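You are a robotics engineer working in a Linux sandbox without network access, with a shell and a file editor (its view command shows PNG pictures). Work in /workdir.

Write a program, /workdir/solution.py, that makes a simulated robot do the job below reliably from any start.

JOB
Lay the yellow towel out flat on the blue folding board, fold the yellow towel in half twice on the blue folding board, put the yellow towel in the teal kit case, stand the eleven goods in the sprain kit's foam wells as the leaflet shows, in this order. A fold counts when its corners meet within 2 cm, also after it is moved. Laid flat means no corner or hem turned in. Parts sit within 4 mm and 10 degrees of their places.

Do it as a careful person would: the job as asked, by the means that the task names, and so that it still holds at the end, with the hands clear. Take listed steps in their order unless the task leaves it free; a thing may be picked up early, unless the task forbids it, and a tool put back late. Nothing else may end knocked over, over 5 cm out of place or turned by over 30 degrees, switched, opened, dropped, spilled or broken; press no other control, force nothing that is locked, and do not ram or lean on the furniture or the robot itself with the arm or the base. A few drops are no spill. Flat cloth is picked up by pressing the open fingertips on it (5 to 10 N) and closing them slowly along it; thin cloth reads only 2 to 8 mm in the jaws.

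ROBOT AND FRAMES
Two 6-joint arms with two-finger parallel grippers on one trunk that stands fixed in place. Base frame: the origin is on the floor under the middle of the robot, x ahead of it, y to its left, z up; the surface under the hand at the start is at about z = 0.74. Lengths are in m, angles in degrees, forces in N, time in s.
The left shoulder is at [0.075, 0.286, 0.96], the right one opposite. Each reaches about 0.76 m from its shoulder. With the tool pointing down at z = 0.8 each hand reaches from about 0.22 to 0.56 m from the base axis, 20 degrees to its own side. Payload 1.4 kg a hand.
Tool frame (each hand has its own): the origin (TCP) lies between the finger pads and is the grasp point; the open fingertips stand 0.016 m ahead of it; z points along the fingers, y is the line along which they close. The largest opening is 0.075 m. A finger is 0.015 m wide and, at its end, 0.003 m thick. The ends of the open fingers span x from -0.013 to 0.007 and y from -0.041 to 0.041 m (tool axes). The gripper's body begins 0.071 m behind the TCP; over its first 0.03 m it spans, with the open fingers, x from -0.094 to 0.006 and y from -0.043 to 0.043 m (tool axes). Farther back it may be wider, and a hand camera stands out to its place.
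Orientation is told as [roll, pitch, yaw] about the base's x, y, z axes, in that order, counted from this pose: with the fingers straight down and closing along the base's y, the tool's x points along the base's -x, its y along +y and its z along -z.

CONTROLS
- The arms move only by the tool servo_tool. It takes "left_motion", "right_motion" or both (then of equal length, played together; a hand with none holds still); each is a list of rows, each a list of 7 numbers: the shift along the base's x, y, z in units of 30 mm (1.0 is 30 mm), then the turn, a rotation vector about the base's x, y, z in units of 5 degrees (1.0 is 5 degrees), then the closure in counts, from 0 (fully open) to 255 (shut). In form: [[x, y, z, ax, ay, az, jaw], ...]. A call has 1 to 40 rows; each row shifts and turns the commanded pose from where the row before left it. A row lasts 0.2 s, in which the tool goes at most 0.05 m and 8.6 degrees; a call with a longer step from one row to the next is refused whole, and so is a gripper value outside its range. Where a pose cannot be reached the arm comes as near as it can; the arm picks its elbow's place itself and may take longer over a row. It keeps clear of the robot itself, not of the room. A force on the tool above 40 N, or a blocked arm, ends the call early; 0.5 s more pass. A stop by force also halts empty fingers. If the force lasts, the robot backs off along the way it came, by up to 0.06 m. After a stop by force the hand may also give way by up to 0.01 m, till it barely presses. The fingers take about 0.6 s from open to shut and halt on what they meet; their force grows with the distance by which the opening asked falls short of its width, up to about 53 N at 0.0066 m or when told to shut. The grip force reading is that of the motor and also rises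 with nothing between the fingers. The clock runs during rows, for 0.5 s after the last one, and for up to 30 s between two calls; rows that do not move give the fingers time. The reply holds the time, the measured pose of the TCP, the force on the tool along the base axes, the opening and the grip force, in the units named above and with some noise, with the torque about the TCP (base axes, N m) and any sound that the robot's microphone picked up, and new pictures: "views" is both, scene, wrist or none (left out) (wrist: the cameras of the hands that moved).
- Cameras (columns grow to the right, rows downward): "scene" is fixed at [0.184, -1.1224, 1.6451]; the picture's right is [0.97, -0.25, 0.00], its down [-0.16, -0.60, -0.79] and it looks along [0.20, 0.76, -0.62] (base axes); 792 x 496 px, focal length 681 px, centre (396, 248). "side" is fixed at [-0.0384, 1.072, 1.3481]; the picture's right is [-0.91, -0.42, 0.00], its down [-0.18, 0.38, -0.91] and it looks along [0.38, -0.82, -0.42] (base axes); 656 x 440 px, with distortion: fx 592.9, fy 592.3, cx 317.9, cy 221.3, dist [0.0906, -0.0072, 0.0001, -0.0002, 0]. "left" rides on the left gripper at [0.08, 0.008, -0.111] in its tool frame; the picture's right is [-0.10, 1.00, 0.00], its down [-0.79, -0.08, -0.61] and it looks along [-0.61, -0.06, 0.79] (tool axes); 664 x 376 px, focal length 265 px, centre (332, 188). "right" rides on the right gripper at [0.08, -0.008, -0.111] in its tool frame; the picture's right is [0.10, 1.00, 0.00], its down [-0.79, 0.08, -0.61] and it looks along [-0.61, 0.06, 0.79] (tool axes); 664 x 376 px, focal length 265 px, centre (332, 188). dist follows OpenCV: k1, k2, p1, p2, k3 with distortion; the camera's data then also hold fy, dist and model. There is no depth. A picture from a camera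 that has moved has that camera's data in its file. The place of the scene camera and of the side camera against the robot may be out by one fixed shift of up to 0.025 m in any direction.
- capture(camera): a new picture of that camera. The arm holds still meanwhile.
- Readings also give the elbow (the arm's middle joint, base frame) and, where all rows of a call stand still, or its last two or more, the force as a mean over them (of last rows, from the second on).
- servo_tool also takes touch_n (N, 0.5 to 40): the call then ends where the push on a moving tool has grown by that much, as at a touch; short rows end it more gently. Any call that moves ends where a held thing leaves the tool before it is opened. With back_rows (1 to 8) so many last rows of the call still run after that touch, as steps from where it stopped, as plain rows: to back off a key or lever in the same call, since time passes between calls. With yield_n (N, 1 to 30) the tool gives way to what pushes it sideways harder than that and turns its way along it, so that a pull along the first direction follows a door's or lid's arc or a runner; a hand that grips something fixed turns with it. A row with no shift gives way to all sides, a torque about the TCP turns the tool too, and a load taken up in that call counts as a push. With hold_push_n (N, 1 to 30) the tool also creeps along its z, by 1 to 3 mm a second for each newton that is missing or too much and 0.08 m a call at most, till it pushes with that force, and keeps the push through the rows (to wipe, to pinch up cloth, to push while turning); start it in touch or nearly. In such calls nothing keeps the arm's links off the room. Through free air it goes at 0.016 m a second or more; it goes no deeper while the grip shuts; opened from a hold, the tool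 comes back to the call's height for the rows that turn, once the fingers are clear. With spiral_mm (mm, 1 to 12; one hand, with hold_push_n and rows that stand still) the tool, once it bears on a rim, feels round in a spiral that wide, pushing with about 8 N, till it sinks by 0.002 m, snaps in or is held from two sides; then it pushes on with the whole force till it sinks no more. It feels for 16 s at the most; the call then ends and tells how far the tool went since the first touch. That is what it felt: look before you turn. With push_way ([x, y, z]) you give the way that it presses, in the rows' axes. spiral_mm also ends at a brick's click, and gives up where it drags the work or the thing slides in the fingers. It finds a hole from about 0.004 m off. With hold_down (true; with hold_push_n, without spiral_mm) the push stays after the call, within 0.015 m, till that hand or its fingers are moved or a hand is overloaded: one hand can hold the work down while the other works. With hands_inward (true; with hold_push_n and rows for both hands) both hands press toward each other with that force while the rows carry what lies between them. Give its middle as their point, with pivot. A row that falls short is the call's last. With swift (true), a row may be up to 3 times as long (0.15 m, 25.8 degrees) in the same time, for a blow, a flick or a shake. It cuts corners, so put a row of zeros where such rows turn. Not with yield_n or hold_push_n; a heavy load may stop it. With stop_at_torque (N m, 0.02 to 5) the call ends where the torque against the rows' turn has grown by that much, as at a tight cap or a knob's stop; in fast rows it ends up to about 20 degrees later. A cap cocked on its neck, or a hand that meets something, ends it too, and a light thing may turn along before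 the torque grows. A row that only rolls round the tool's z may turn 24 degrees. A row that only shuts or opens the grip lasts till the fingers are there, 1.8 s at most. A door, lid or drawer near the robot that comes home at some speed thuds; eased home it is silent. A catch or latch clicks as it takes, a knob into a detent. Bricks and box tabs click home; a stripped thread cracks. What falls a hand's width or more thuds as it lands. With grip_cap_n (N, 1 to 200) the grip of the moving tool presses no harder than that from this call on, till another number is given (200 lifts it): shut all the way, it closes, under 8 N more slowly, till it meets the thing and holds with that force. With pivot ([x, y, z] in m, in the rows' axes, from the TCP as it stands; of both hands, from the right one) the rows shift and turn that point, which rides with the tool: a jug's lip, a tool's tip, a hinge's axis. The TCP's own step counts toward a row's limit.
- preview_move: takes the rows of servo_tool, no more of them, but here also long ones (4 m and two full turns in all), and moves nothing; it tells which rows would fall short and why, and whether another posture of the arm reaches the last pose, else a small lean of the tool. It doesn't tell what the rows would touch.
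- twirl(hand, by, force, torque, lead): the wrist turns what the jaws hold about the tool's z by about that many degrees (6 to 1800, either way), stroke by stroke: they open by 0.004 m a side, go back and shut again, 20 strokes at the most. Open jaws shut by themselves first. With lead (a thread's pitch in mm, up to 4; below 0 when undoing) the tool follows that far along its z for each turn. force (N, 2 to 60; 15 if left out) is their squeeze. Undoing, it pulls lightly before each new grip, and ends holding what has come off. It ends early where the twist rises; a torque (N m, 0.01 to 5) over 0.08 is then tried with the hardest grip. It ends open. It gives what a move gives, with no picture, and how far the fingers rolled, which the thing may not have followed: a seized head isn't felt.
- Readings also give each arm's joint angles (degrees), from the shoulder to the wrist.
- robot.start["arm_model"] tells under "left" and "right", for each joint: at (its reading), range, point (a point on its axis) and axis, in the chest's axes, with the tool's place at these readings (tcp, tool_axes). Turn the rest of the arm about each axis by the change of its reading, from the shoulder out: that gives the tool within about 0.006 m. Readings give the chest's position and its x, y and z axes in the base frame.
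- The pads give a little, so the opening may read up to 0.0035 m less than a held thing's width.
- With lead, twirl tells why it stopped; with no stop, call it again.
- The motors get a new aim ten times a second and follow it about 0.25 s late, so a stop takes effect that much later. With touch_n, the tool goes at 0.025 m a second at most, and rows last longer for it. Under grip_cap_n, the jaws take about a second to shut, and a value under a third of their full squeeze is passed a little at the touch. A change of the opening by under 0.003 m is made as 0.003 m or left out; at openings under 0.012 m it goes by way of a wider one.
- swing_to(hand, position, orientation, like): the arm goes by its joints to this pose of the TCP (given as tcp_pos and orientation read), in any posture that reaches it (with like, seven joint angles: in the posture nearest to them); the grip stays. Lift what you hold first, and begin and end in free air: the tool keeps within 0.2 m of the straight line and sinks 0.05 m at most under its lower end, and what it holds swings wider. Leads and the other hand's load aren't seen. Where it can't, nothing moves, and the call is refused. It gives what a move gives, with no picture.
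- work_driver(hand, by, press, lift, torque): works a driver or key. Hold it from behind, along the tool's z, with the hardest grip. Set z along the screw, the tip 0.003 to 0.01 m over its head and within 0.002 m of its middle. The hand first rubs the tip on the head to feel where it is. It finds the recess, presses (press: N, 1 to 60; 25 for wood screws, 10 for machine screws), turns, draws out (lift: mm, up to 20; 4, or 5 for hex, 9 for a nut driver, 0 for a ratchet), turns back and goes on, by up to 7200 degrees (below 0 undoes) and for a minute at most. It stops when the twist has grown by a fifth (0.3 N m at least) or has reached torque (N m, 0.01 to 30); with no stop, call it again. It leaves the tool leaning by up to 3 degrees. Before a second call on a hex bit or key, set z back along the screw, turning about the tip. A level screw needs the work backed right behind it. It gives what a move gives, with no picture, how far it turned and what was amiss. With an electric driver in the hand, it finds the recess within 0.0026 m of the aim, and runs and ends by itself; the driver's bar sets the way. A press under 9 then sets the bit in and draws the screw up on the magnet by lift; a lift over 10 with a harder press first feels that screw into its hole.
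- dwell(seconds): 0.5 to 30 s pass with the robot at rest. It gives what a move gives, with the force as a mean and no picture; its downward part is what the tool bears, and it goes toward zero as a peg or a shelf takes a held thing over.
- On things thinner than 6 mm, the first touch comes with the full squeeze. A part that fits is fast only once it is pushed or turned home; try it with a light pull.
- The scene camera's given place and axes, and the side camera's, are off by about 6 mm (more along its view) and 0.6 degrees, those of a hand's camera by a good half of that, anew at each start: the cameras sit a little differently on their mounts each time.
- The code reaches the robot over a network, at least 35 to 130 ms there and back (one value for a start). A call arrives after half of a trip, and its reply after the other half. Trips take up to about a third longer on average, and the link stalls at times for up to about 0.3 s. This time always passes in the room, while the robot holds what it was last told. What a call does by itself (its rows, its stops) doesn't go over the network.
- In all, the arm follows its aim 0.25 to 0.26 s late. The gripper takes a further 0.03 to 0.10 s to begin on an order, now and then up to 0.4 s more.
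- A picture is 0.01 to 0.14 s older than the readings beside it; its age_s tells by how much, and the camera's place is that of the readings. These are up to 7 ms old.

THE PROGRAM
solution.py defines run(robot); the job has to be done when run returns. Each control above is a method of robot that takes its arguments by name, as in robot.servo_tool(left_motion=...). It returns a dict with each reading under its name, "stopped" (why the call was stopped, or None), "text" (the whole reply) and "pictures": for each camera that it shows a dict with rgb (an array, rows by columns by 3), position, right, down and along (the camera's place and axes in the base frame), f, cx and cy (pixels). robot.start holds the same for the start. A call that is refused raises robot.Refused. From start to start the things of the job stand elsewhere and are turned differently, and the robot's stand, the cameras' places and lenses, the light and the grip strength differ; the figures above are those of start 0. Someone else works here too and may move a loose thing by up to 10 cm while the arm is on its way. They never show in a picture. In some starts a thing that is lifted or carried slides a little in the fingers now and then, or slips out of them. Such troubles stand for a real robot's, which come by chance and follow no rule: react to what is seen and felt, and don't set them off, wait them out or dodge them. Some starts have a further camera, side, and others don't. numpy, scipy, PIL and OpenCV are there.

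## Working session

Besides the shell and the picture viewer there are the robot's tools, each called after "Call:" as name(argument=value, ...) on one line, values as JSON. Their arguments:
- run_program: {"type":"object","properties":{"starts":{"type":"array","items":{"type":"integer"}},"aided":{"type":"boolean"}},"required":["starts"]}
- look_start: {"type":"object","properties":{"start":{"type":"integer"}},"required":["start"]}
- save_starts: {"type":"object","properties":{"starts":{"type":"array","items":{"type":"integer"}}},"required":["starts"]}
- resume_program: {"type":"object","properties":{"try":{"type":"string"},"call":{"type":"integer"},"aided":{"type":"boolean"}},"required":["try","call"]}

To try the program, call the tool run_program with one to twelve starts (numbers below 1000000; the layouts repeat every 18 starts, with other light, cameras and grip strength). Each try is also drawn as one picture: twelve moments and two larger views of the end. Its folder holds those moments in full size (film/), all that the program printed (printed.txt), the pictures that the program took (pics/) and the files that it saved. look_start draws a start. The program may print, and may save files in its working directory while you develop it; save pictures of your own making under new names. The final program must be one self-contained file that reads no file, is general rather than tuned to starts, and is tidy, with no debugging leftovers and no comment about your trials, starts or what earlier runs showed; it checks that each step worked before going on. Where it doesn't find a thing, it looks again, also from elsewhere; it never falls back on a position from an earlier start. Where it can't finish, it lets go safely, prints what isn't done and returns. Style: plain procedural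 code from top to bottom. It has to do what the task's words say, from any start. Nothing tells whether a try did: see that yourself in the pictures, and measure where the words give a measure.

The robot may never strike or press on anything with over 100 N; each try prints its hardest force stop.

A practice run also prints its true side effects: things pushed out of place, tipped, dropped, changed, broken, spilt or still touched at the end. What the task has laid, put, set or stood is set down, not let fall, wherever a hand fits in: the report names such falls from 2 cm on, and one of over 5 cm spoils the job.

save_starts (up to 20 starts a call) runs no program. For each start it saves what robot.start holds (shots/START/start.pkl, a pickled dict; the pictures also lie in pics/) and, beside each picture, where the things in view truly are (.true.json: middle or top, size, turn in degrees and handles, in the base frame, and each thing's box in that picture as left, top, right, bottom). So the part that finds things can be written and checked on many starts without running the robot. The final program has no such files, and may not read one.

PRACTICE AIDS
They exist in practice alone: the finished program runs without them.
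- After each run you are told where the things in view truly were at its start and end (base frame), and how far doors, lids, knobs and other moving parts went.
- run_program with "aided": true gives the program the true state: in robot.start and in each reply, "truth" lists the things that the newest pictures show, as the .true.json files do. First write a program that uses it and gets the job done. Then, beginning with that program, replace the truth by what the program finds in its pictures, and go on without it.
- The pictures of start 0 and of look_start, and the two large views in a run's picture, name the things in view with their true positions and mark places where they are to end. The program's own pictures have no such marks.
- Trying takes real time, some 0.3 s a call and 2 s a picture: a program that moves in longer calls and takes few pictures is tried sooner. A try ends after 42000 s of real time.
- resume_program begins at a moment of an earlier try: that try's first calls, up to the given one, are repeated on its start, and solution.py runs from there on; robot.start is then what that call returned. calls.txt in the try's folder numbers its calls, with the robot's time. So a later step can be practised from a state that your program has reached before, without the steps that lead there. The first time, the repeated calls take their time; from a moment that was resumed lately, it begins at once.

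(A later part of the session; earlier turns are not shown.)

```bash
cd /workdir && cat src/a_core.py src/c_move.py
```

```text
"""Flatten and fold the towel, put it in the sprain kit's case, and stand the goods in their wells.

Lengths are in metres and angles in radians. A pose is a pair (position, rotation matrix) in the base frame.
"""
from contextlib import suppress
from functools import cache
from types import SimpleNamespace

import cv2
import numpy as np
from scipy import ndimage
from scipy.optimize import least_squares
from scipy.spatial.transform import Rotation

DEG = np.pi / 180
UP = np.array([0.0, 0.0, 1.0])
HANDS = ("left", "right")
SIDE = {"left": 1, "right": -1}
OTHER = {"left": "right", "right": "left"}

# The arms and their hands.
SHOULDER_UP = 0.0409
SHOULDER = np.array([0.02, 0.0, 0.0])
UPPER_ARM = np.array([0.0, 0.0, 0.264])
FOREARM = np.array([0.245, 0.0, 0.06])
WRIST = np.array([0.074, 0.0, 0.0])
HAND = np.array([0.1663, 0.0, -0.044])
STRAIGHT = -np.arctan2(FOREARM[0], FOREARM[2])
TOOL_AXES = np.array([[0.0, 0.0, 1.0], [0.0, 1.0, 0.0], [-1.0, 0.0, 0.0]])
POINTING_DOWN = np.diag([-1.0, 1.0, -1.0])
FINGERTIPS = np.array([0.004, 0.0, 0.016])
OPEN = 0.075
JOINT_FRICTION = np.array([0.3, 1.7, 1.05, 1.35, 1.05, 1.15]) * DEG
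STIFFNESS = np.array([80, 80, 80, 20, 20, 20])
BEAM_MIDDLE, BEAM_HALF = np.array([0.04, 0.0, 0.82]), np.array([0.122, 0.435, 0.034])
HOME = np.array([0, 15, 0, 72, 0, 0]) * DEG

# The table, the board and the case. The case's x runs from the towel's bay to the foam.
TABLE_Z = 0.74
BOARD_HALF, BOARD_Z = np.array([0.1883, 0.2083]), 0.746
CASE_HALF, RIM_Z, FOAM_Z, FLOOR_Z = np.array([0.168, 0.110]), 0.763, 0.7575, 0.744
BAY_MIDDLE, BAY_HALF = np.array([-0.0625, 0.0]), np.array([0.102, 0.106])
WELL_PLAY = 0.001

# Half the width (and half the depth, for the box) and the height of each kind of goods.
GOODS = {
    "bandage": (0.021, 0.050),
    "jar": (0.0195, 0.041),
    "can": (0.0175, 0.090),
    "roll": (0.021, 0.025),
    "box": (0.011, 0.055),
    "vial": (0.008, 0.052),
}
BOX_HALF = np.array([0.020, 0.011])

# The leaflet's plan, in its order: which kind goes where in the case.
WELLS = [
    ("bandage", (0.135, 0.0795)), ("bandage", (0.135, 0.0265)),
    ("jar", (0.135, -0.0787)), ("can", (0.135, -0.0265)),
    ("roll", (0.076, 0.0795)), ("roll", (0.076, 0.0265)),
    ("box", (0.076, -0.0177)),
    ("vial", (0.0911, -0.0568)), ("vial", (0.0911, -0.0878)),
    ("vial", (0.0611, -0.0568)), ("vial", (0.0611, -0.0878)),
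]

S = SimpleNamespace()


class Stuck(Exception):
    """A step cannot be finished."""


class Missed(Exception):
    """A grip did not take, or did not hold."""


# ---------------------------------------------------------------------------------------------- geometry

def rotation(axis, angle):
    """Rotation matrices about the x, y or z axis."""
    i, j = (axis + 1) % 3, (axis + 2) % 3
    m = np.zeros(np.shape(angle) + (3, 3))
    m[..., axis, axis] = 1
    m[..., i, i] = m[..., j, j] = np.cos(angle)
    m[..., j, i] = np.sin(angle)
    m[..., i, j] = -m[..., j, i]
    return m


def rot_x(a):
    return rotation(0, a)


def rot_y(a):
    return rotation(1, a)


def rot_z(a):
    return rotation(2, a)


def turned(axes, v):
    return (axes @ np.asarray(v, float)[..., None])[..., 0]


def stack(*parts):
    return np.stack(np.broadcast_arrays(*parts), -1)


def combinations(*options):
    return [grid.ravel() for grid in np.meshgrid(*options, indexing="ij")]


def turn_of(vector):
    return cv2.Rodrigues(np.asarray(vector, float))[0]


def vector_of(turn):
    return Rotation.from_matrix(turn).as_rotvec()


def wrap(a, period=2 * np.pi):
    return (a + period / 2) % period - period / 2


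def norm(v):
    return np.linalg.norm(v, axis=-1)


def unit(v):
    return v / (norm(v)[..., None] + 1e-12)


def heading_of(v):
    return np.arctan2(v[..., 1], v[..., 0])


def direction(a):
    return np.stack([np.cos(a), np.sin(a)], -1)


def at_height(xy, z):
    xy = np.asarray(xy, float)[..., :2]
    return np.concatenate([xy, np.broadcast_to(z, xy.shape[:-1])[..., None]], -1)


def from_frame(frame, xy):
    """Points given in a level frame (x, y, yaw), in the base frame."""
    return np.asarray(xy)[..., :2] @ rot_z(frame[2])[:2, :2].T + frame[:2]


def to_frame(frame, xy):
    return (np.asarray(xy)[..., :2] - frame[:2]) @ rot_z(frame[2])[:2, :2]


def outside_box(xy, half):
    """Signed distance from a centred rectangle or box."""
    d = np.abs(xy) - half
    return norm(np.maximum(d, 0)) + np.minimum(d.max(-1), 0)


def attitude(heading, tilt):
    """Tool axes that close on a level line across `heading`, the fingers leaning that way by `tilt`."""
    return rot_z(heading) @ rot_y(-tilt) @ POINTING_DOWN


def blend(a, b, share):
    return a[0] + (b[0] - a[0]) * share, turn_of(vector_of(b[1] @ a[1].T) * share) @ a[1]


# -------------------------------------------------------------------------------------------- kinematics

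def arm_points(hand, q):
    """The elbow, the two wrist joints and the TCP, with the tool's axes, for one set of joint angles or many."""
    swing, pitches = rot_z(q[..., 0]), np.cumsum(q[..., 1:4], -1)
    upper, fore, wrist = (swing @ rot_y(pitches[..., i]) for i in range(3))
    tool = wrist @ rot_z(q[..., 4]) @ rot_x(q[..., 5])
    elbow = S.base[hand] + swing @ SHOULDER + upper @ UPPER_ARM
    joint = elbow + fore @ FOREARM
    centre = joint + wrist @ WRIST
    return elbow, joint, centre, centre + tool @ HAND, tool @ TOOL_AXES


def forward(hand, q):
    return arm_points(hand, q)[3:]


def inverse(hand, pose):
    """The joint angles for one pose or many; the elbow comes out straight where it is too far."""
    tool = pose[1] @ TOOL_AXES.T
    centre = pose[0] - S.base[hand] - tool @ HAND
    swing = heading_of(centre)
    m = rot_z(-swing) @ tool
    pitch, yaw = np.arctan2(-m[..., 2, 0], m[..., 0, 0]), np.arcsin(np.clip(m[..., 1, 0], -1, 1))
    roll = np.arctan2(-m[..., 1, 2], m[..., 1, 1])
    out = norm(centre[..., :2]) - SHOULDER[0] - WRIST[0] * np.cos(pitch)
    up = centre[..., 2] + WRIST[0] * np.sin(pitch)
    a, b = norm(UPPER_ARM), norm(FOREARM)
    bend = np.arccos(np.clip((out ** 2 + up ** 2 - a ** 2 - b ** 2) / (2 * a * b), -1, 1))
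    shoulder = np.arctan2(out, up) - np.arctan2(b * np.sin(bend), a + b * np.cos(bend))
    elbow = bend + STRAIGHT
    return stack(swing, shoulder, elbow, pitch - shoulder - elbow, yaw, roll)


def jacobian(hand, q):
    places = forward(hand, q + np.vstack([np.zeros(6), 1e-6 * np.eye(6)]))[0]
    return (places[1:] - places[0]).T / 1e-6


def joints_for(hand, pose):
    """The motor angles that put the real tool at a pose."""
    part = S.x[PART[hand]]
    q = inverse(hand, (pose[0] - part[SHIFT], pose[1]))
    return q - joint_errors(part, q, S.play[hand]) - S.slack[hand]


def turns_for(hand, shift):
    """How the joints turn for each metre that the tool shifts along a vector."""
    tcp, axes = forward(hand, S.q[hand])
    return (inverse(hand, (tcp + 0.01 * shift, axes)) - S.q[hand]) / 0.01


def room_of(hand, q):
    """How far the joints stay from their ends and the elbow from being stretched."""
    low, high = S.limits[hand]
    return np.minimum(np.minimum(q - low, high - q).min(-1), 0.36 * (q[..., 2] - STRAIGHT - 11 * DEG))


def tool_pose(hand):
    return real_pose(hand, S.x[PART[hand]], S.q[hand], S.play[hand], S.slack[hand])


def bearing(hand, xy):
    return heading_of(np.asarray(xy)[..., :2] - S.base[hand][:2])


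def opening(hand):
    return S.reply[hand + "_gripper_width"]


def read_pose(reply, hand):
    turn = Rotation.from_euler("xyz", reply[hand + "_orientation"], degrees=True).as_matrix()
    return np.array(reply[hand + "_tcp_pos"]), turn @ POINTING_DOWN


def take_readings(reply):
    S.reply = reply
    S.q = {hand: inverse(hand, read_pose(reply, hand)) for hand in HANDS}


def set_up(robot):
    S.__dict__.clear()
    S.robot, S.base, S.limits, S.play, S.jaw, S.aim, S.friction, S.doubt = robot, {}, {}, {}, {}, {}, {}, {}
    for hand in HANDS:
        model = robot.start["arm_model"][hand]
        S.base[hand] = np.round(robot.start["chest position"], 3) + model["point"][0] + SHOULDER_UP * UP
        ends = (np.delete(model["range"], 2, 0).T - [0, 0, 90, 0, 90, 0]) * DEG
        S.limits[hand] = np.sort(ends * [-SIDE[hand], 1, 1, 1, SIDE[hand], -SIDE[hand]], 0)
        S.play[hand], S.jaw[hand], S.aim[hand] = np.zeros(6), OPEN, read_pose(robot.start, hand)
        S.friction[hand] = JOINT_FRICTION.copy()
        S.doubt[hand] = np.eye(2) * (0.2 * JOINT_FRICTION[:, None, None]) ** 2
    take_readings(robot.start)


# ------------------------------------------------------------------------------------------------ motion
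# The joints stick, so each one is aimed ahead of its goal by its friction. A small filter for each joint
# keeps track of that friction and of where the motors are aimed.

def jaw_count(width):
    return float(np.clip(255 * (1 - width / OPEN), 0, 255))


def rows_for(hand, path, widths, push):
    """Rows that lead the motors along a path of joint angles, and how far each joint last turns one way."""
    q, friction, rows, run = S.q[hand], S.friction[hand], [], np.zeros(6)
    give = push @ jacobian(hand, q) / STIFFNESS
    play = np.clip((inverse(hand, S.aim[hand]) - q) / friction, -1, 1)
    beyond = inverse(hand, S.aim[hand]) - q - play * friction
    for goal, width in zip(path, widths):
        play = np.clip(play + (goal - q) / (0.06 * DEG), -1, 1)
        run = np.where(run * (goal - q) >= 0, run, 0) + goal - q
        beyond = np.where(goal == q, beyond, give)
        q, last, S.aim[hand] = goal, S.aim[hand], forward(hand, goal + friction * play + beyond)
        turn = vector_of(S.aim[hand][1] @ last[1].T)
        rows.append([*(S.aim[hand][0] - last[0]) / 0.03, *turn / (5 * DEG), jaw_count(width)])
    return np.array(rows), run


def learn_friction(hand, run, travel):
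    aim, ways = inverse(hand, S.aim[hand]), np.sign(run)
    for j in np.flatnonzero(np.abs(run) > 0.3 * DEG):
        change = min(travel[j] / (15 * DEG), 1) + 0.05
        doubt = S.doubt[hand][j] + np.diag([1, 0.2]) * change * (0.2 * JOINT_FRICTION[j]) ** 2
        slope = np.array([1, ways[j]])
        gain = doubt @ slope / (slope @ doubt @ slope + (0.04 * DEG + 0.07 * JOINT_FRICTION[j]) ** 2)
        surprise = aim[j] - S.q[hand][j] - ways[j] * S.friction[hand][j]
        change = np.clip(gain[1] * surprise, -0.15 * JOINT_FRICTION[j], 0.15 * JOINT_FRICTION[j])
        S.friction[hand][j] = np.clip(S.friction[hand][j] + change, 0.5 * JOINT_FRICTION[j], 1.5 * JOINT_FRICTION[j])
        S.doubt[hand][j] = doubt - np.outer(gain, slope @ doubt)
        aim[j] -= gain[0] * surprise
    S.aim[hand] = forward(hand, aim)


def split_rows(rows):
    """The same motion, with every row that is too long for one step cut into parts."""
    sizes = np.max([np.maximum(norm(r[:, :3]) / 1.6, norm(r[:, 3:6]) / 1.65) for r in rows.values()], 0)
    parts = np.maximum(np.ceil(sizes), 1).astype(int)
    return {hand: np.repeat(r / np.c_[np.tile(parts[:, None], 6), np.ones(len(r))], parts, 0)
            for hand, r in rows.items()}


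def send(rows, **options):
    """Play rows for one hand or both; tells whether they ran to their end."""
    rows = split_rows(rows)
    for first in range(0, len(next(iter(rows.values()))), 40):
        motions = {hand + "_motion": r[first:first + 40].tolist() for hand, r in rows.items()}
        take_readings(S.robot.servo_tool(**motions, **options))
        if S.reply["stopped"] or "out of reach" in S.reply["text"]:
            return False
    return True


def follow(paths, widths=None, free=True, pushes=None, **options):
    """Move one hand or both along paths of joint angles, with the openings and pushes that go with them."""
    rows, runs, before = {}, {}, S.q
    for hand, path in paths.items():
        width = np.broadcast_to((widths or {}).get(hand, S.jaw[hand]), len(path))
        rows[hand], runs[hand] = rows_for(hand, path, width, pushes[hand] if pushes else np.zeros(3))
        S.jaw[hand] = width[-1]
    done = send(rows, **options)
    for hand, run in runs.items():
        S.play[hand] = np.where(np.abs(run) > 0.3 * DEG, np.sign(run), S.play[hand])
        if not done:
            S.aim[hand] = forward(hand, S.q[hand] + (0 if S.reply["stopped"] else S.friction[hand] * S.play[hand]))
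        if not done or "hold_push_n" in options:
            S.doubt[hand][:, 0, 0] += (2 * DEG) ** 2
        elif free and not pushes:
            learn_friction(hand, run, np.abs(S.q[hand] - before[hand]))
    return done


def pursue(paths, widths=None, **options):
    """Follow paths to their ends, going on where an arm only lags, and swerving where it comes too near the robot."""
    paths = {hand: np.array(path) for hand, path in paths.items()}
    widths = {hand: np.broadcast_to((widths or {}).get(hand, S.jaw[hand]), len(path)) for hand, path in paths.items()}
    for _ in range(5):
        if follow(paths, widths, **options):
            return True
        stop = S.reply["stopped"]
        if stop and "blocked" not in stop and "left the tool" not in stop:
            break
        if any(S.jaw[hand] == 0 and opening(hand) < 0.001 for hand in paths):
            break
        reached = sum(norm(path - S.q[hand]) for hand, path in paths.items()).argmin() + (not stop)
        if not stop and all(norm(forward(hand, path[-1])[0] - forward(hand, S.q[hand])[0]) < 0.02
                            for hand, path in paths.items()):
            return True
        for hand, path in paths.items():
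            paths[hand], widths[hand] = path[min(reached, len(path) - 1):], widths[hand][min(reached, len(path) - 1):]
            if "robot's body" in S.reply["text"]:
                fading = np.maximum(1 - np.arange(len(paths[hand])) / 8, 0)[:, None]
                paths[hand] = paths[hand] + fading * (np.linalg.pinv(jacobian(hand, S.q[hand])) @ [0.012, 0, 0])
    return False


def shares_of(length, stride, ease):
    """How far along a way each row ends; the last rows get shorter when easing out."""
    last = [step for step in (0.002, 0.006, 0.015) if ease and step < stride]
    while sum(last) >= length and last:
        last.pop()
    count = int(np.ceil((length - sum(last)) / stride + 1e-9))
    return np.cumsum([(length - sum(last)) / count + 1e-9] * count + last[::-1]) / (length + 1e-9 * count)


def way_between(hand, a, b):
    """The length of a move, in which turns of the tool and of the joints count as well."""
    turns = np.abs(joints_for(hand, b) - joints_for(hand, a)) * [0.3, 0.4, 0.35, 0.3, 0.3, 0.3]
    return max(norm(b[0] - a[0]), 0.3 * norm(vector_of(b[1] @ a[1].T)), turns.max())


def paths_through(plans, stride):
    """Joint paths for one hand or both in straight lines through their poses, `stride` at most in each row."""
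    now = {hand: tool_pose(hand) for hand in plans}
    paths = {hand: [] for hand in plans}
    legs = list(zip(*plans.values()))
    for poses, leg_stride in zip(legs, np.broadcast_to(stride, len(legs))):
        length = max(way_between(hand, now[hand], pose) for hand, pose in zip(plans, poses))
        for hand, pose in zip(plans, poses):
            shares = shares_of(length, leg_stride, poses is legs[-1])
            paths[hand] += [joints_for(hand, blend(now[hand], pose, share)) for share in shares]
            now[hand] = pose
    return paths


def glide(plans, stride=0.03, widths=None, **options):
    return follow(paths_through(plans, stride), widths, **options)


def settle(poses, within):
    """Aim again for as long as the hands stand too far beside their poses."""
    for _ in range(3):
        off = {hand: [pose] for hand, pose in poses.items() if norm((pose[0] - tool_pose(hand)[0])[:2]) > within}
        if not off or not glide(off, 0.01):
            break


def swing(poses, widths=None):
    """Move one hand or both through free air, each joint evenly."""
    length = max(way_between(hand, tool_pose(hand), pose) for hand, pose in poses.items())
    shares = shares_of(length, 0.04, True)[:, None]
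    return follow({hand: S.q[hand] + (joints_for(hand, pose) - S.q[hand]) * shares
                   for hand, pose in poses.items()}, widths)


def work_jaws(widths, **options):
    """Change the openings row by row while the hands stay where they are."""
    return follow({hand: [S.q[hand]] * len(widths[hand]) for hand in widths}, widths, **options)


def bear_down(hands, force):
    """Aim the motors so that the hands press straight down on what they touch, without sliding."""
    rows = {}
    for hand in hands:
        give = -force * jacobian(hand, S.q[hand])[2] / STIFFNESS + S.friction[hand] * np.eye(6)[1]
        last, S.aim[hand] = S.aim[hand], forward(hand, S.q[hand] + give)
        step = np.r_[(S.aim[hand][0] - last[0]) / 0.03, vector_of(S.aim[hand][1] @ last[1].T) / (5 * DEG)]
        rows[hand] = np.tile(np.r_[step / 3, jaw_count(S.jaw[hand])], (3, 1))
    send(rows)


def shifted(pose, shift):
    return pose[0] + shift, pose[1]


def look(camera):
    picture = S.robot.capture(camera=camera)["pictures"][camera]
    if camera in HANDS:
        tcp, axes = read_pose(S.reply, camera)
        place, turn = S.mount[camera]
        S.mount[camera] = place + np.clip(axes.T @ (picture["position"] - tcp) - place, -7e-4, 7e-4) / 5, turn
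    view = make_view(camera, picture)
    locate(view)
    if camera in HANDS:
        S.slack[camera] = view.slack[:6]
    return view


# ---------------------------------------------------------------------------------------- choosing poses

def strain_of(hand, q):
    """A cost for postures near the joints' ends or with a stretched elbow."""
    room = room_of(hand, q)
    return np.where(room > 1.5 * DEG, np.maximum(1 - room / (14 * DEG), 0) ** 2, np.inf)


def leaning(heading, toward, tilt, roll=0.0):
    """Tool axes that close across `heading`, rolled about it, with the fingers leaning toward another heading."""
    return rot_z(toward) @ rot_y(-tilt) @ rot_z(heading - toward) @ rot_x(roll) @ POINTING_DOWN


def hand_corners(hand, width):
    """Points that bound a hand and its camera, in the tool's axes, without the fingertips."""
    finger = np.vstack([(FINGER[:8] + FINGER[4:12]) / 2, FINGER[4:]]) + [0, width / 2, 0]
    camera = S.mount[hand][0] + stack(*combinations(*[(-0.012, 0.012)] * 3))
    return np.vstack([finger, finger * [1, -1, 1], PALM, camera])


def furniture_gap(points):
    """The free distance from points down to the board or the case's rim, and ahead to the leaflet."""
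    local = to_frame(S.x[CASE], points)
    over_case = (outside_box(local, CASE_HALF) < 0.008) & (outside_box(local - BAY_MIDDLE, BAY_HALF) > -0.006)
    ahead = S.x[BOARD][0] + BOARD_HALF[0] + 0.02 + 0.35 * (points[..., 2] - TABLE_Z) - points[..., 0]
    return np.minimum(points[..., 2] - np.where(over_case, RIM_Z, BOARD_Z), ahead).min(-1)


def easiest(hand, tip, axes, cost, width, other=None):
    """The easiest of these tool axes for having the fingertips at a point; gives the pose and its cost."""
    places = np.broadcast_to(tip - axes @ FINGERTIPS, axes.shape[:-1])
    q = joints_for(hand, (places, axes))
    cost = cost + 2 * strain_of(hand, q)
    best = np.argsort(cost)[:600]
    corners = places[best, None] + hand_corners(hand, width) @ axes[best].transpose(0, 2, 1)
    if other is not None:
        gap = arm_gap(hand, q[best], other)
        cost[best] += np.where(gap > -0.04, np.minimum(gap / 0.03, 0) ** 2, np.inf)
    cost[best[(furniture_gap(corners) < 0.003) | (body_gap(hand, q[best]) < 0)]] = np.inf
    best = best[cost[best].argmin()]
    return (places[best], axes[best]), cost[best]


def pose_for_tip(hand, tip, heading, roll=0.0, tilt=10 * DEG):
    """The easiest pose with the fingertips at a point, closing about across a heading, and its cost."""
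    turns, leans, tilts = combinations(np.arange(-90, 91, 10) * DEG, np.array([-25, 0, 25]) * DEG,
                                       np.arange(-45, 88, 3) * DEG)
    axes = leaning(heading + turns, bearing(hand, tip) + leans, tilts, roll)
    return easiest(hand, tip, axes, turns ** 2 + 0.3 * leans ** 2 + 0.7 * (tilts - tilt) ** 2, 0.03)


def tip_of(hand):
    tcp, axes = tool_pose(hand)
    return tcp + axes @ FINGERTIPS


def heading_now(hand):
    return heading_of(tool_pose(hand)[1][:, 1]) - np.pi / 2


def roll_now(hand):
    return np.arcsin(tool_pose(hand)[1][2, 1])


def sight_error(camera, points):
    """About how far off points on the table come out when seen from a camera's place."""
    sight = camera - points
    steep = np.maximum(sight[..., 2] / norm(sight), 0.05)
    return np.hypot(0.0045 * norm(sight), 0.004 * np.sqrt(1 - steep ** 2)) / steep


def viewpoint(hand, points, lowest, tried=()):
    """A pose from which a hand's camera sees as many of the points as it can, closely and steeply."""
    middle = (points.min(0) + points.max(0)) / 2
    turns, tilts, distances, columns, rows = combinations(
        np.arange(-90, 91, 22.5) * DEG, np.arange(-24, 66, 8) * DEG, np.geomspace(0.17, 0.6, 9),
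        [-0.6, 0, 0.6], [-0.45, -0.2])
    axes = attitude(bearing(hand, middle) + turns, tilts)
    place, turn = camera_mount(hand, S.x)
    cameras = middle - turned(axes @ turn, unit(stack(columns, rows, 1))) * distances[:, None]
    places = cameras - axes @ place
    q = joints_for(hand, (places, axes))
    fit = np.isfinite(strain_of(hand, q)) & (np.minimum(places[:, 2], cameras[:, 2] - 0.02) > lowest)
    fit &= (body_gap(hand, q) > 0.02) & (arm_gap(hand, q, S.q[OTHER[hand]]) > 0)
    fit &= np.all([norm(places - place) > 0.04 for place in tried], 0)
    if not fit.any():
        raise Stuck("there is no place to look from")
    axes, places, cameras, q = axes[fit], places[fit], cameras[fit, None], q[fit]
    local = (points - cameras) @ axes @ turn
    uv = S.lens[hand][1] + S.lens[hand][0] * local[..., :2] / np.maximum(local[..., 2:], 1e-3)
    hidden = grow(hand_outline(hand, OPEN), 6).astype(np.float32)
    seen = in_sight(SimpleNamespace(centre=S.lens[hand][1], hidden=hidden), uv) & (uv[..., 1] > 10)
    seen &= ~behind_beam(cameras, points)
    errors = np.where(seen, np.minimum(sight_error(cameras, points), 0.009), 0.012).mean(1)
    best = (errors / 0.002 + strain_of(hand, q) + 0.15 * np.abs(q - S.q[hand]).max(1)).argmin()
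    return places[best], axes[best]


def arm_balls(hand, q):
    """The centres of balls that roughly cover an arm: its forearm, its wrist, its hand and its camera."""
    elbow, joint, centre, tcp, axes = arm_points(hand, q)
    links = [elbow + (joint - elbow) * share for share in (0, 0.25, 0.5, 0.75, 1)] + [centre]
    parts = [(-0.044, 0, -0.115), (-0.044, 0, -0.06), (-0.01, 0.04, -0.015), (-0.01, -0.04, -0.015), S.mount[hand][0]]
    return np.stack(links + [tcp + axes @ part for part in parts], -2)


def arm_gap(hand, q, other_q):
    """How much closer an arm in these postures may come to the other arm with room to spare."""
    radii = np.array([0.12, 0.12, 0.11, 0.1, 0.1, 0.1, 0.085, 0.085, 0.055, 0.055, 0.045])
    apart = norm(arm_balls(hand, q)[..., None, :] - arm_balls(OTHER[hand], other_q))
    return (apart - radii - radii[:, None]).min((-1, -2))


def body_gap(hand, q):
    """How much closer a hand in these postures may come to the robot's beam, post and shoulder."""
    centres, radii = arm_balls(hand, q)[..., 5:, :], np.array([0.06, 0.055, 0.068, 0.03, 0.03, 0.042])
    shoulder = centres - S.base[hand]
    shoulder[..., 2] = np.maximum(shoulder[..., 2] - 0.05, 0)
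    gaps = [outside_box(centres - BEAM_MIDDLE, BEAM_HALF), norm(centres[..., :2]) - 0.05, norm(shoulder) - 0.056]
    return (np.min(gaps, 0) - radii).min(-1)


def rest_pose(hand):
    heading = 40 * DEG * SIDE[hand]
    return at_height(S.base[hand][:2] + 0.27 * direction(heading), 1.02), attitude(heading, 10 * DEG)


def travel(hand, pose, width=None):
    """Go to a pose through free air, first rising if the hand is low; tells whether it got there."""
    if tool_pose(hand)[0][2] < BOARD_Z + 0.08:
        glide({hand: [shifted(tool_pose(hand), (BOARD_Z + 0.11 - tool_pose(hand)[0][2]) * UP)]})
    return swing({hand: pose}, None if width is None else {hand: width})


def park(hand):
    """Take a hand out of the way, moving the other one first if that hinders it."""
    if norm(tool_pose(hand)[0] - rest_pose(hand)[0]) > 0.03 and not travel(hand, rest_pose(hand), OPEN):
        for each in (OTHER[hand], hand):
            travel(each, rest_pose(each), OPEN)


def look_at(hand, points, lowest, tried):
    """A picture of some points from a place that has not been tried yet."""
    pose = viewpoint(hand, points, lowest, tried)
    tried.append(pose[0])
    travel(hand, pose, 0 if S.held else OPEN)
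    return look(hand)


def patch(middle, half):
    return level_grid(middle, half, np.min(half) / 3).reshape(-1, 2)


def find_case(hand):
    """Make sure of the case's place with a hand's camera."""
    tried = []
    for _ in range(4):
        view = look_at(hand, at_height(from_frame(S.x[CASE], patch((0, 0), CASE_HALF + 0.02)), RIM_Z), 0.93, tried)
        if not view.case_seen:
            views = [view, look("scene")]
            S.x[CASE] = rough_place(views, CASE_HALF, FOAM_Z, "teal", S.x[CASE][2] + np.arange(-60, 61, 5) * DEG)
            S.cov[CASE, CASE] += np.diag([0.02, 0.02, 0.1]) ** 2
            locate(view)
        if view.case_seen:
            return view
    raise Stuck("the case is not to be found")
```

```bash
cd /workdir && cat src/d_cloth_sight.py && cat src/h_run.py
```

```text
# -------------------------------------------------------------------------------------- seeing the towel

TOWEL_SIDES, MAP_STEP = np.array([0.27, 0.30]), 0.0015


def towel_shape(views, layers=1):
    """The towel's outline as points 2 mm apart, anticlockwise, and which of them were clearly seen."""
    grid = level_grid(S.x[BOARD] - [0, 0.1, 0], BOARD_HALF + [0.1, 0.2], MAP_STEP)
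    towel, ground, sure = np.zeros((3,) + grid.shape[:2], bool)
    for view in views:
        free = np.zeros(grid.shape[:2], bool)
        for z in (BOARD_Z, BOARD_Z + min(0.007 * layers - 0.0035, 0.02)):
            uv = project(view, at_height(grid, z))
            seen, yellow = in_sight(view, uv), sample(view.yellow, uv) > 0.45
            towel |= seen & yellow
            free |= seen & ~yellow & (sample(grow(view.blue | view.teal | view.pale, 2), uv) > 0.5)
        ground |= free
        sure |= free & (sight_error(view.pose[0], at_height(grid, BOARD_Z)) < 0.007)
    patches = ndimage.label(grow(grow(towel & ~ground, -2), 2))[0]
    sizes = np.bincount(patches.ravel(), minlength=2)[1:]
    if sizes.max() * MAP_STEP ** 2 < 0.02 * TOWEL_SIDES.prod():
        return None
    mask = ndimage.binary_fill_holes(towel & ~ground & grow(patches == sizes.argmax() + 1, 4))
    cells = max(cv2.findContours(mask.astype(np.uint8), cv2.RETR_EXTERNAL, cv2.CHAIN_APPROX_NONE)[0], key=len)[:, 0]
    line = ndimage.gaussian_filter1d(grid[cells[:, 1], cells[:, 0]], 1, axis=0, mode="wrap")
    run = np.r_[0, np.cumsum(norm(np.diff(line, axis=0)))]
    even = np.arange(0, run[-1], 0.002)
    clear = grow(sure, 3)[cells[:, 1], cells[:, 0]]
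    return SimpleNamespace(outline=np.c_[np.interp(even, run, line[:, 0]), np.interp(even, run, line[:, 1])],
                           clear=np.interp(even, run, clear) > 0.5,
                           spread=mask.sum() * MAP_STEP ** 2 / TOWEL_SIDES.prod(), views=views)


def cross(a, b):
    return a[..., 0] * b[..., 1] - a[..., 1] * b[..., 0]


def corner_at(shape, index):
    """The outline at an index as a corner: its point, its two hems, and whether it is a clean right angle."""
    tip, middles, hems, waves = shape.outline[index], [], [], []
    for side in (1, -1):
        points = np.take(shape.outline, index + side * np.arange(4, 21), 0, mode="wrap")
        middles.append(points.mean(0))
        hems.append(unit(points[9:].mean(0) - points[:8].mean(0)))
        waves.append(np.abs(cross(points - middles[-1], hems[-1])).max())
    meeting = middles[0] + hems[0] * cross(middles[1] - middles[0], hems[1]) / max(cross(*hems), 1e-3)
    sharp = norm(meeting - tip) < 0.008 and cross(*hems) > np.cos(20 * DEG)
    clean = sharp and max(waves) < 0.003 and np.take(shape.clear, index + np.arange(-12, 13), mode="wrap").all()
    return SimpleNamespace(point=meeting if sharp else tip, hems=hems, index=index, clean=clean)


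def corners_of(shape):
    """Every clearly seen place where the outline bends sharply outward."""
    ahead, behind = (np.roll(shape.outline, count, 0) - shape.outline for count in (-10, 10))
    bend = np.pi - (heading_of(behind) - heading_of(ahead)) % (2 * np.pi)
    peaks = (bend == ndimage.maximum_filter1d(bend, 21, mode="wrap")) & (bend > 35 * DEG) & shape.clear
    return [corner_at(shape, index) for index in np.flatnonzero(peaks)]


def outermost(shape, scores):
    """The corner of the outline that scores highest, clean ones being preferred."""
    best = np.where(shape.clear, scores, scores - 1).argmax()
    rivals = [c for c in corners_of(shape) if scores[c.index] > scores[best] - (0.025 if c.clean else 0.008)]
    return max(rivals, key=lambda c: scores[c.index] + 0.02 * c.clean, default=corner_at(shape, best))


def bulge(shape, a, b):
    """How far the outline strays from the straight line on its way from one corner to the next."""
    points = np.roll(shape.outline, -a.index, 0)[:(b.index - a.index) % len(shape.outline) + 1]
    return np.abs(cross(points - a.point, unit(b.point - a.point))).max()


def four_corners(shape):
    """The outline's near right, far right, far left and near left corners."""
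    yaw = wrap(cv2.minAreaRect(shape.outline.astype(np.float32))[2] * DEG, np.pi / 2)
    return [outermost(shape, shape.outline @ direction(yaw + turn * DEG)) for turn in (-135, -45, 45, 135)]


def sides_of(corners):
    points = np.array([corner.point for corner in corners])
    return norm(np.roll(points, -1, 0) - points)


def lies_flat(shape):
    corners = four_corners(shape)
    missing = min((np.tile(order, 2) - sides_of(corners) for order in (TOWEL_SIDES, TOWEL_SIDES[::-1])), key=norm)
    return (all(corner.clean for corner in corners) and missing.max() < 0.016 and shape.spread > 0.94
            and max(bulge(shape, corners[i - 1], corners[i]) for i in range(4)) < 0.012)


def long_way(shape):
    """The heading from the middle of the towel's right side to that of its left side."""
    corners = four_corners(shape)
    return heading_of(corners[2].point + corners[3].point - corners[0].point - corners[1].point)


def squared(shape, point, axis):
    """The corner near a point where the outermost hems of several layers would meet, given the heading of one."""
    frame = np.r_[point, axis]
    local = to_frame(frame, shape.outline[norm(shape.outline - point) < 0.025])
    return SimpleNamespace(point=from_frame(frame, local.max(0)), axis=axis)


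def outer_corner(shape, index):
    """One of the four corners of a folded towel, taken round all its layers."""
    return squared(shape, four_corners(shape)[index].point, long_way(shape) + (index + 1) * np.pi / 2)


def folded_as(shape, size, slack):
    """Whether the outline is a full rectangle that is about this deep and this long."""
    extent = np.ptp(to_frame(np.array([0, 0, long_way(shape) - np.pi / 2]), shape.outline), axis=0)
    return ((extent - size < slack).all() and (extent - size > -0.02).all()
            and shape.spread * TOWEL_SIDES.prod() > 0.8 * extent.prod())


def survey_towel(hand, points, layers=1, wanted=None):
    """Look at some points, then from elsewhere until the wanted part of the towel's outline is clear."""
    views, tried = [], []
    for _ in range(6):
        views.append(look_at(hand, at_height(points, BOARD_Z), BOARD_Z + 0.13, tried))
        shape = towel_shape(views, layers)
        if shape is None:
            points = patch(S.x[BOARD][:2] + [0, (0, -0.3, 0.15)[len(views) % 3]], 0.18)
            continue
        unclear = ~shape.clear & (wanted(shape.outline) if wanted else True)
        if unclear.sum() < 5:
            break
        points = np.vstack([shape.outline[unclear][::4] + 0.015 * direction(a * np.pi / 2) for a in range(4)])
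    if shape is None:
        raise Stuck("the towel is not to be seen")
    return shape


def look_again(hand, corner, layers=1, within=0.03):
    """A corner as a hand's camera sees it from where it is now, or None where it shows none."""
    shape = towel_shape([look(hand)], layers)
    found = [c for c in corners_of(shape) if norm(c.point - corner.point) < within] if shape else []
    seen = min(found, key=lambda c: norm(c.point - corner.point), default=None)
    return squared(shape, seen.point, corner.axis) if seen and layers > 1 else seen


# ----------------------------------------------------------------------------------------------- the job

def clear_hands():
    """Set down whatever is still held, and take both hands out of the way."""
    if S.held:
        with suppress(Missed):
            set_down()
    else:
        give_up_grips()
    if S.goods:
        cross_over(rest_pose("right"), OPEN)
    for hand in HANDS:
        park(hand)


def run(robot):
    set_up(robot)
    undone = ["folding the towel and putting it in the case", "standing the goods in their wells"]
    try:
        begin_calibration(robot.start["pictures"])
        for step in (pack_towel, stand_goods):
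            step()
            undone.pop(0)
    except (Stuck, robot.Refused) as trouble:
        print(f"Not done: {' and '.join(undone)} ({trouble}).")
    clear_hands()
```

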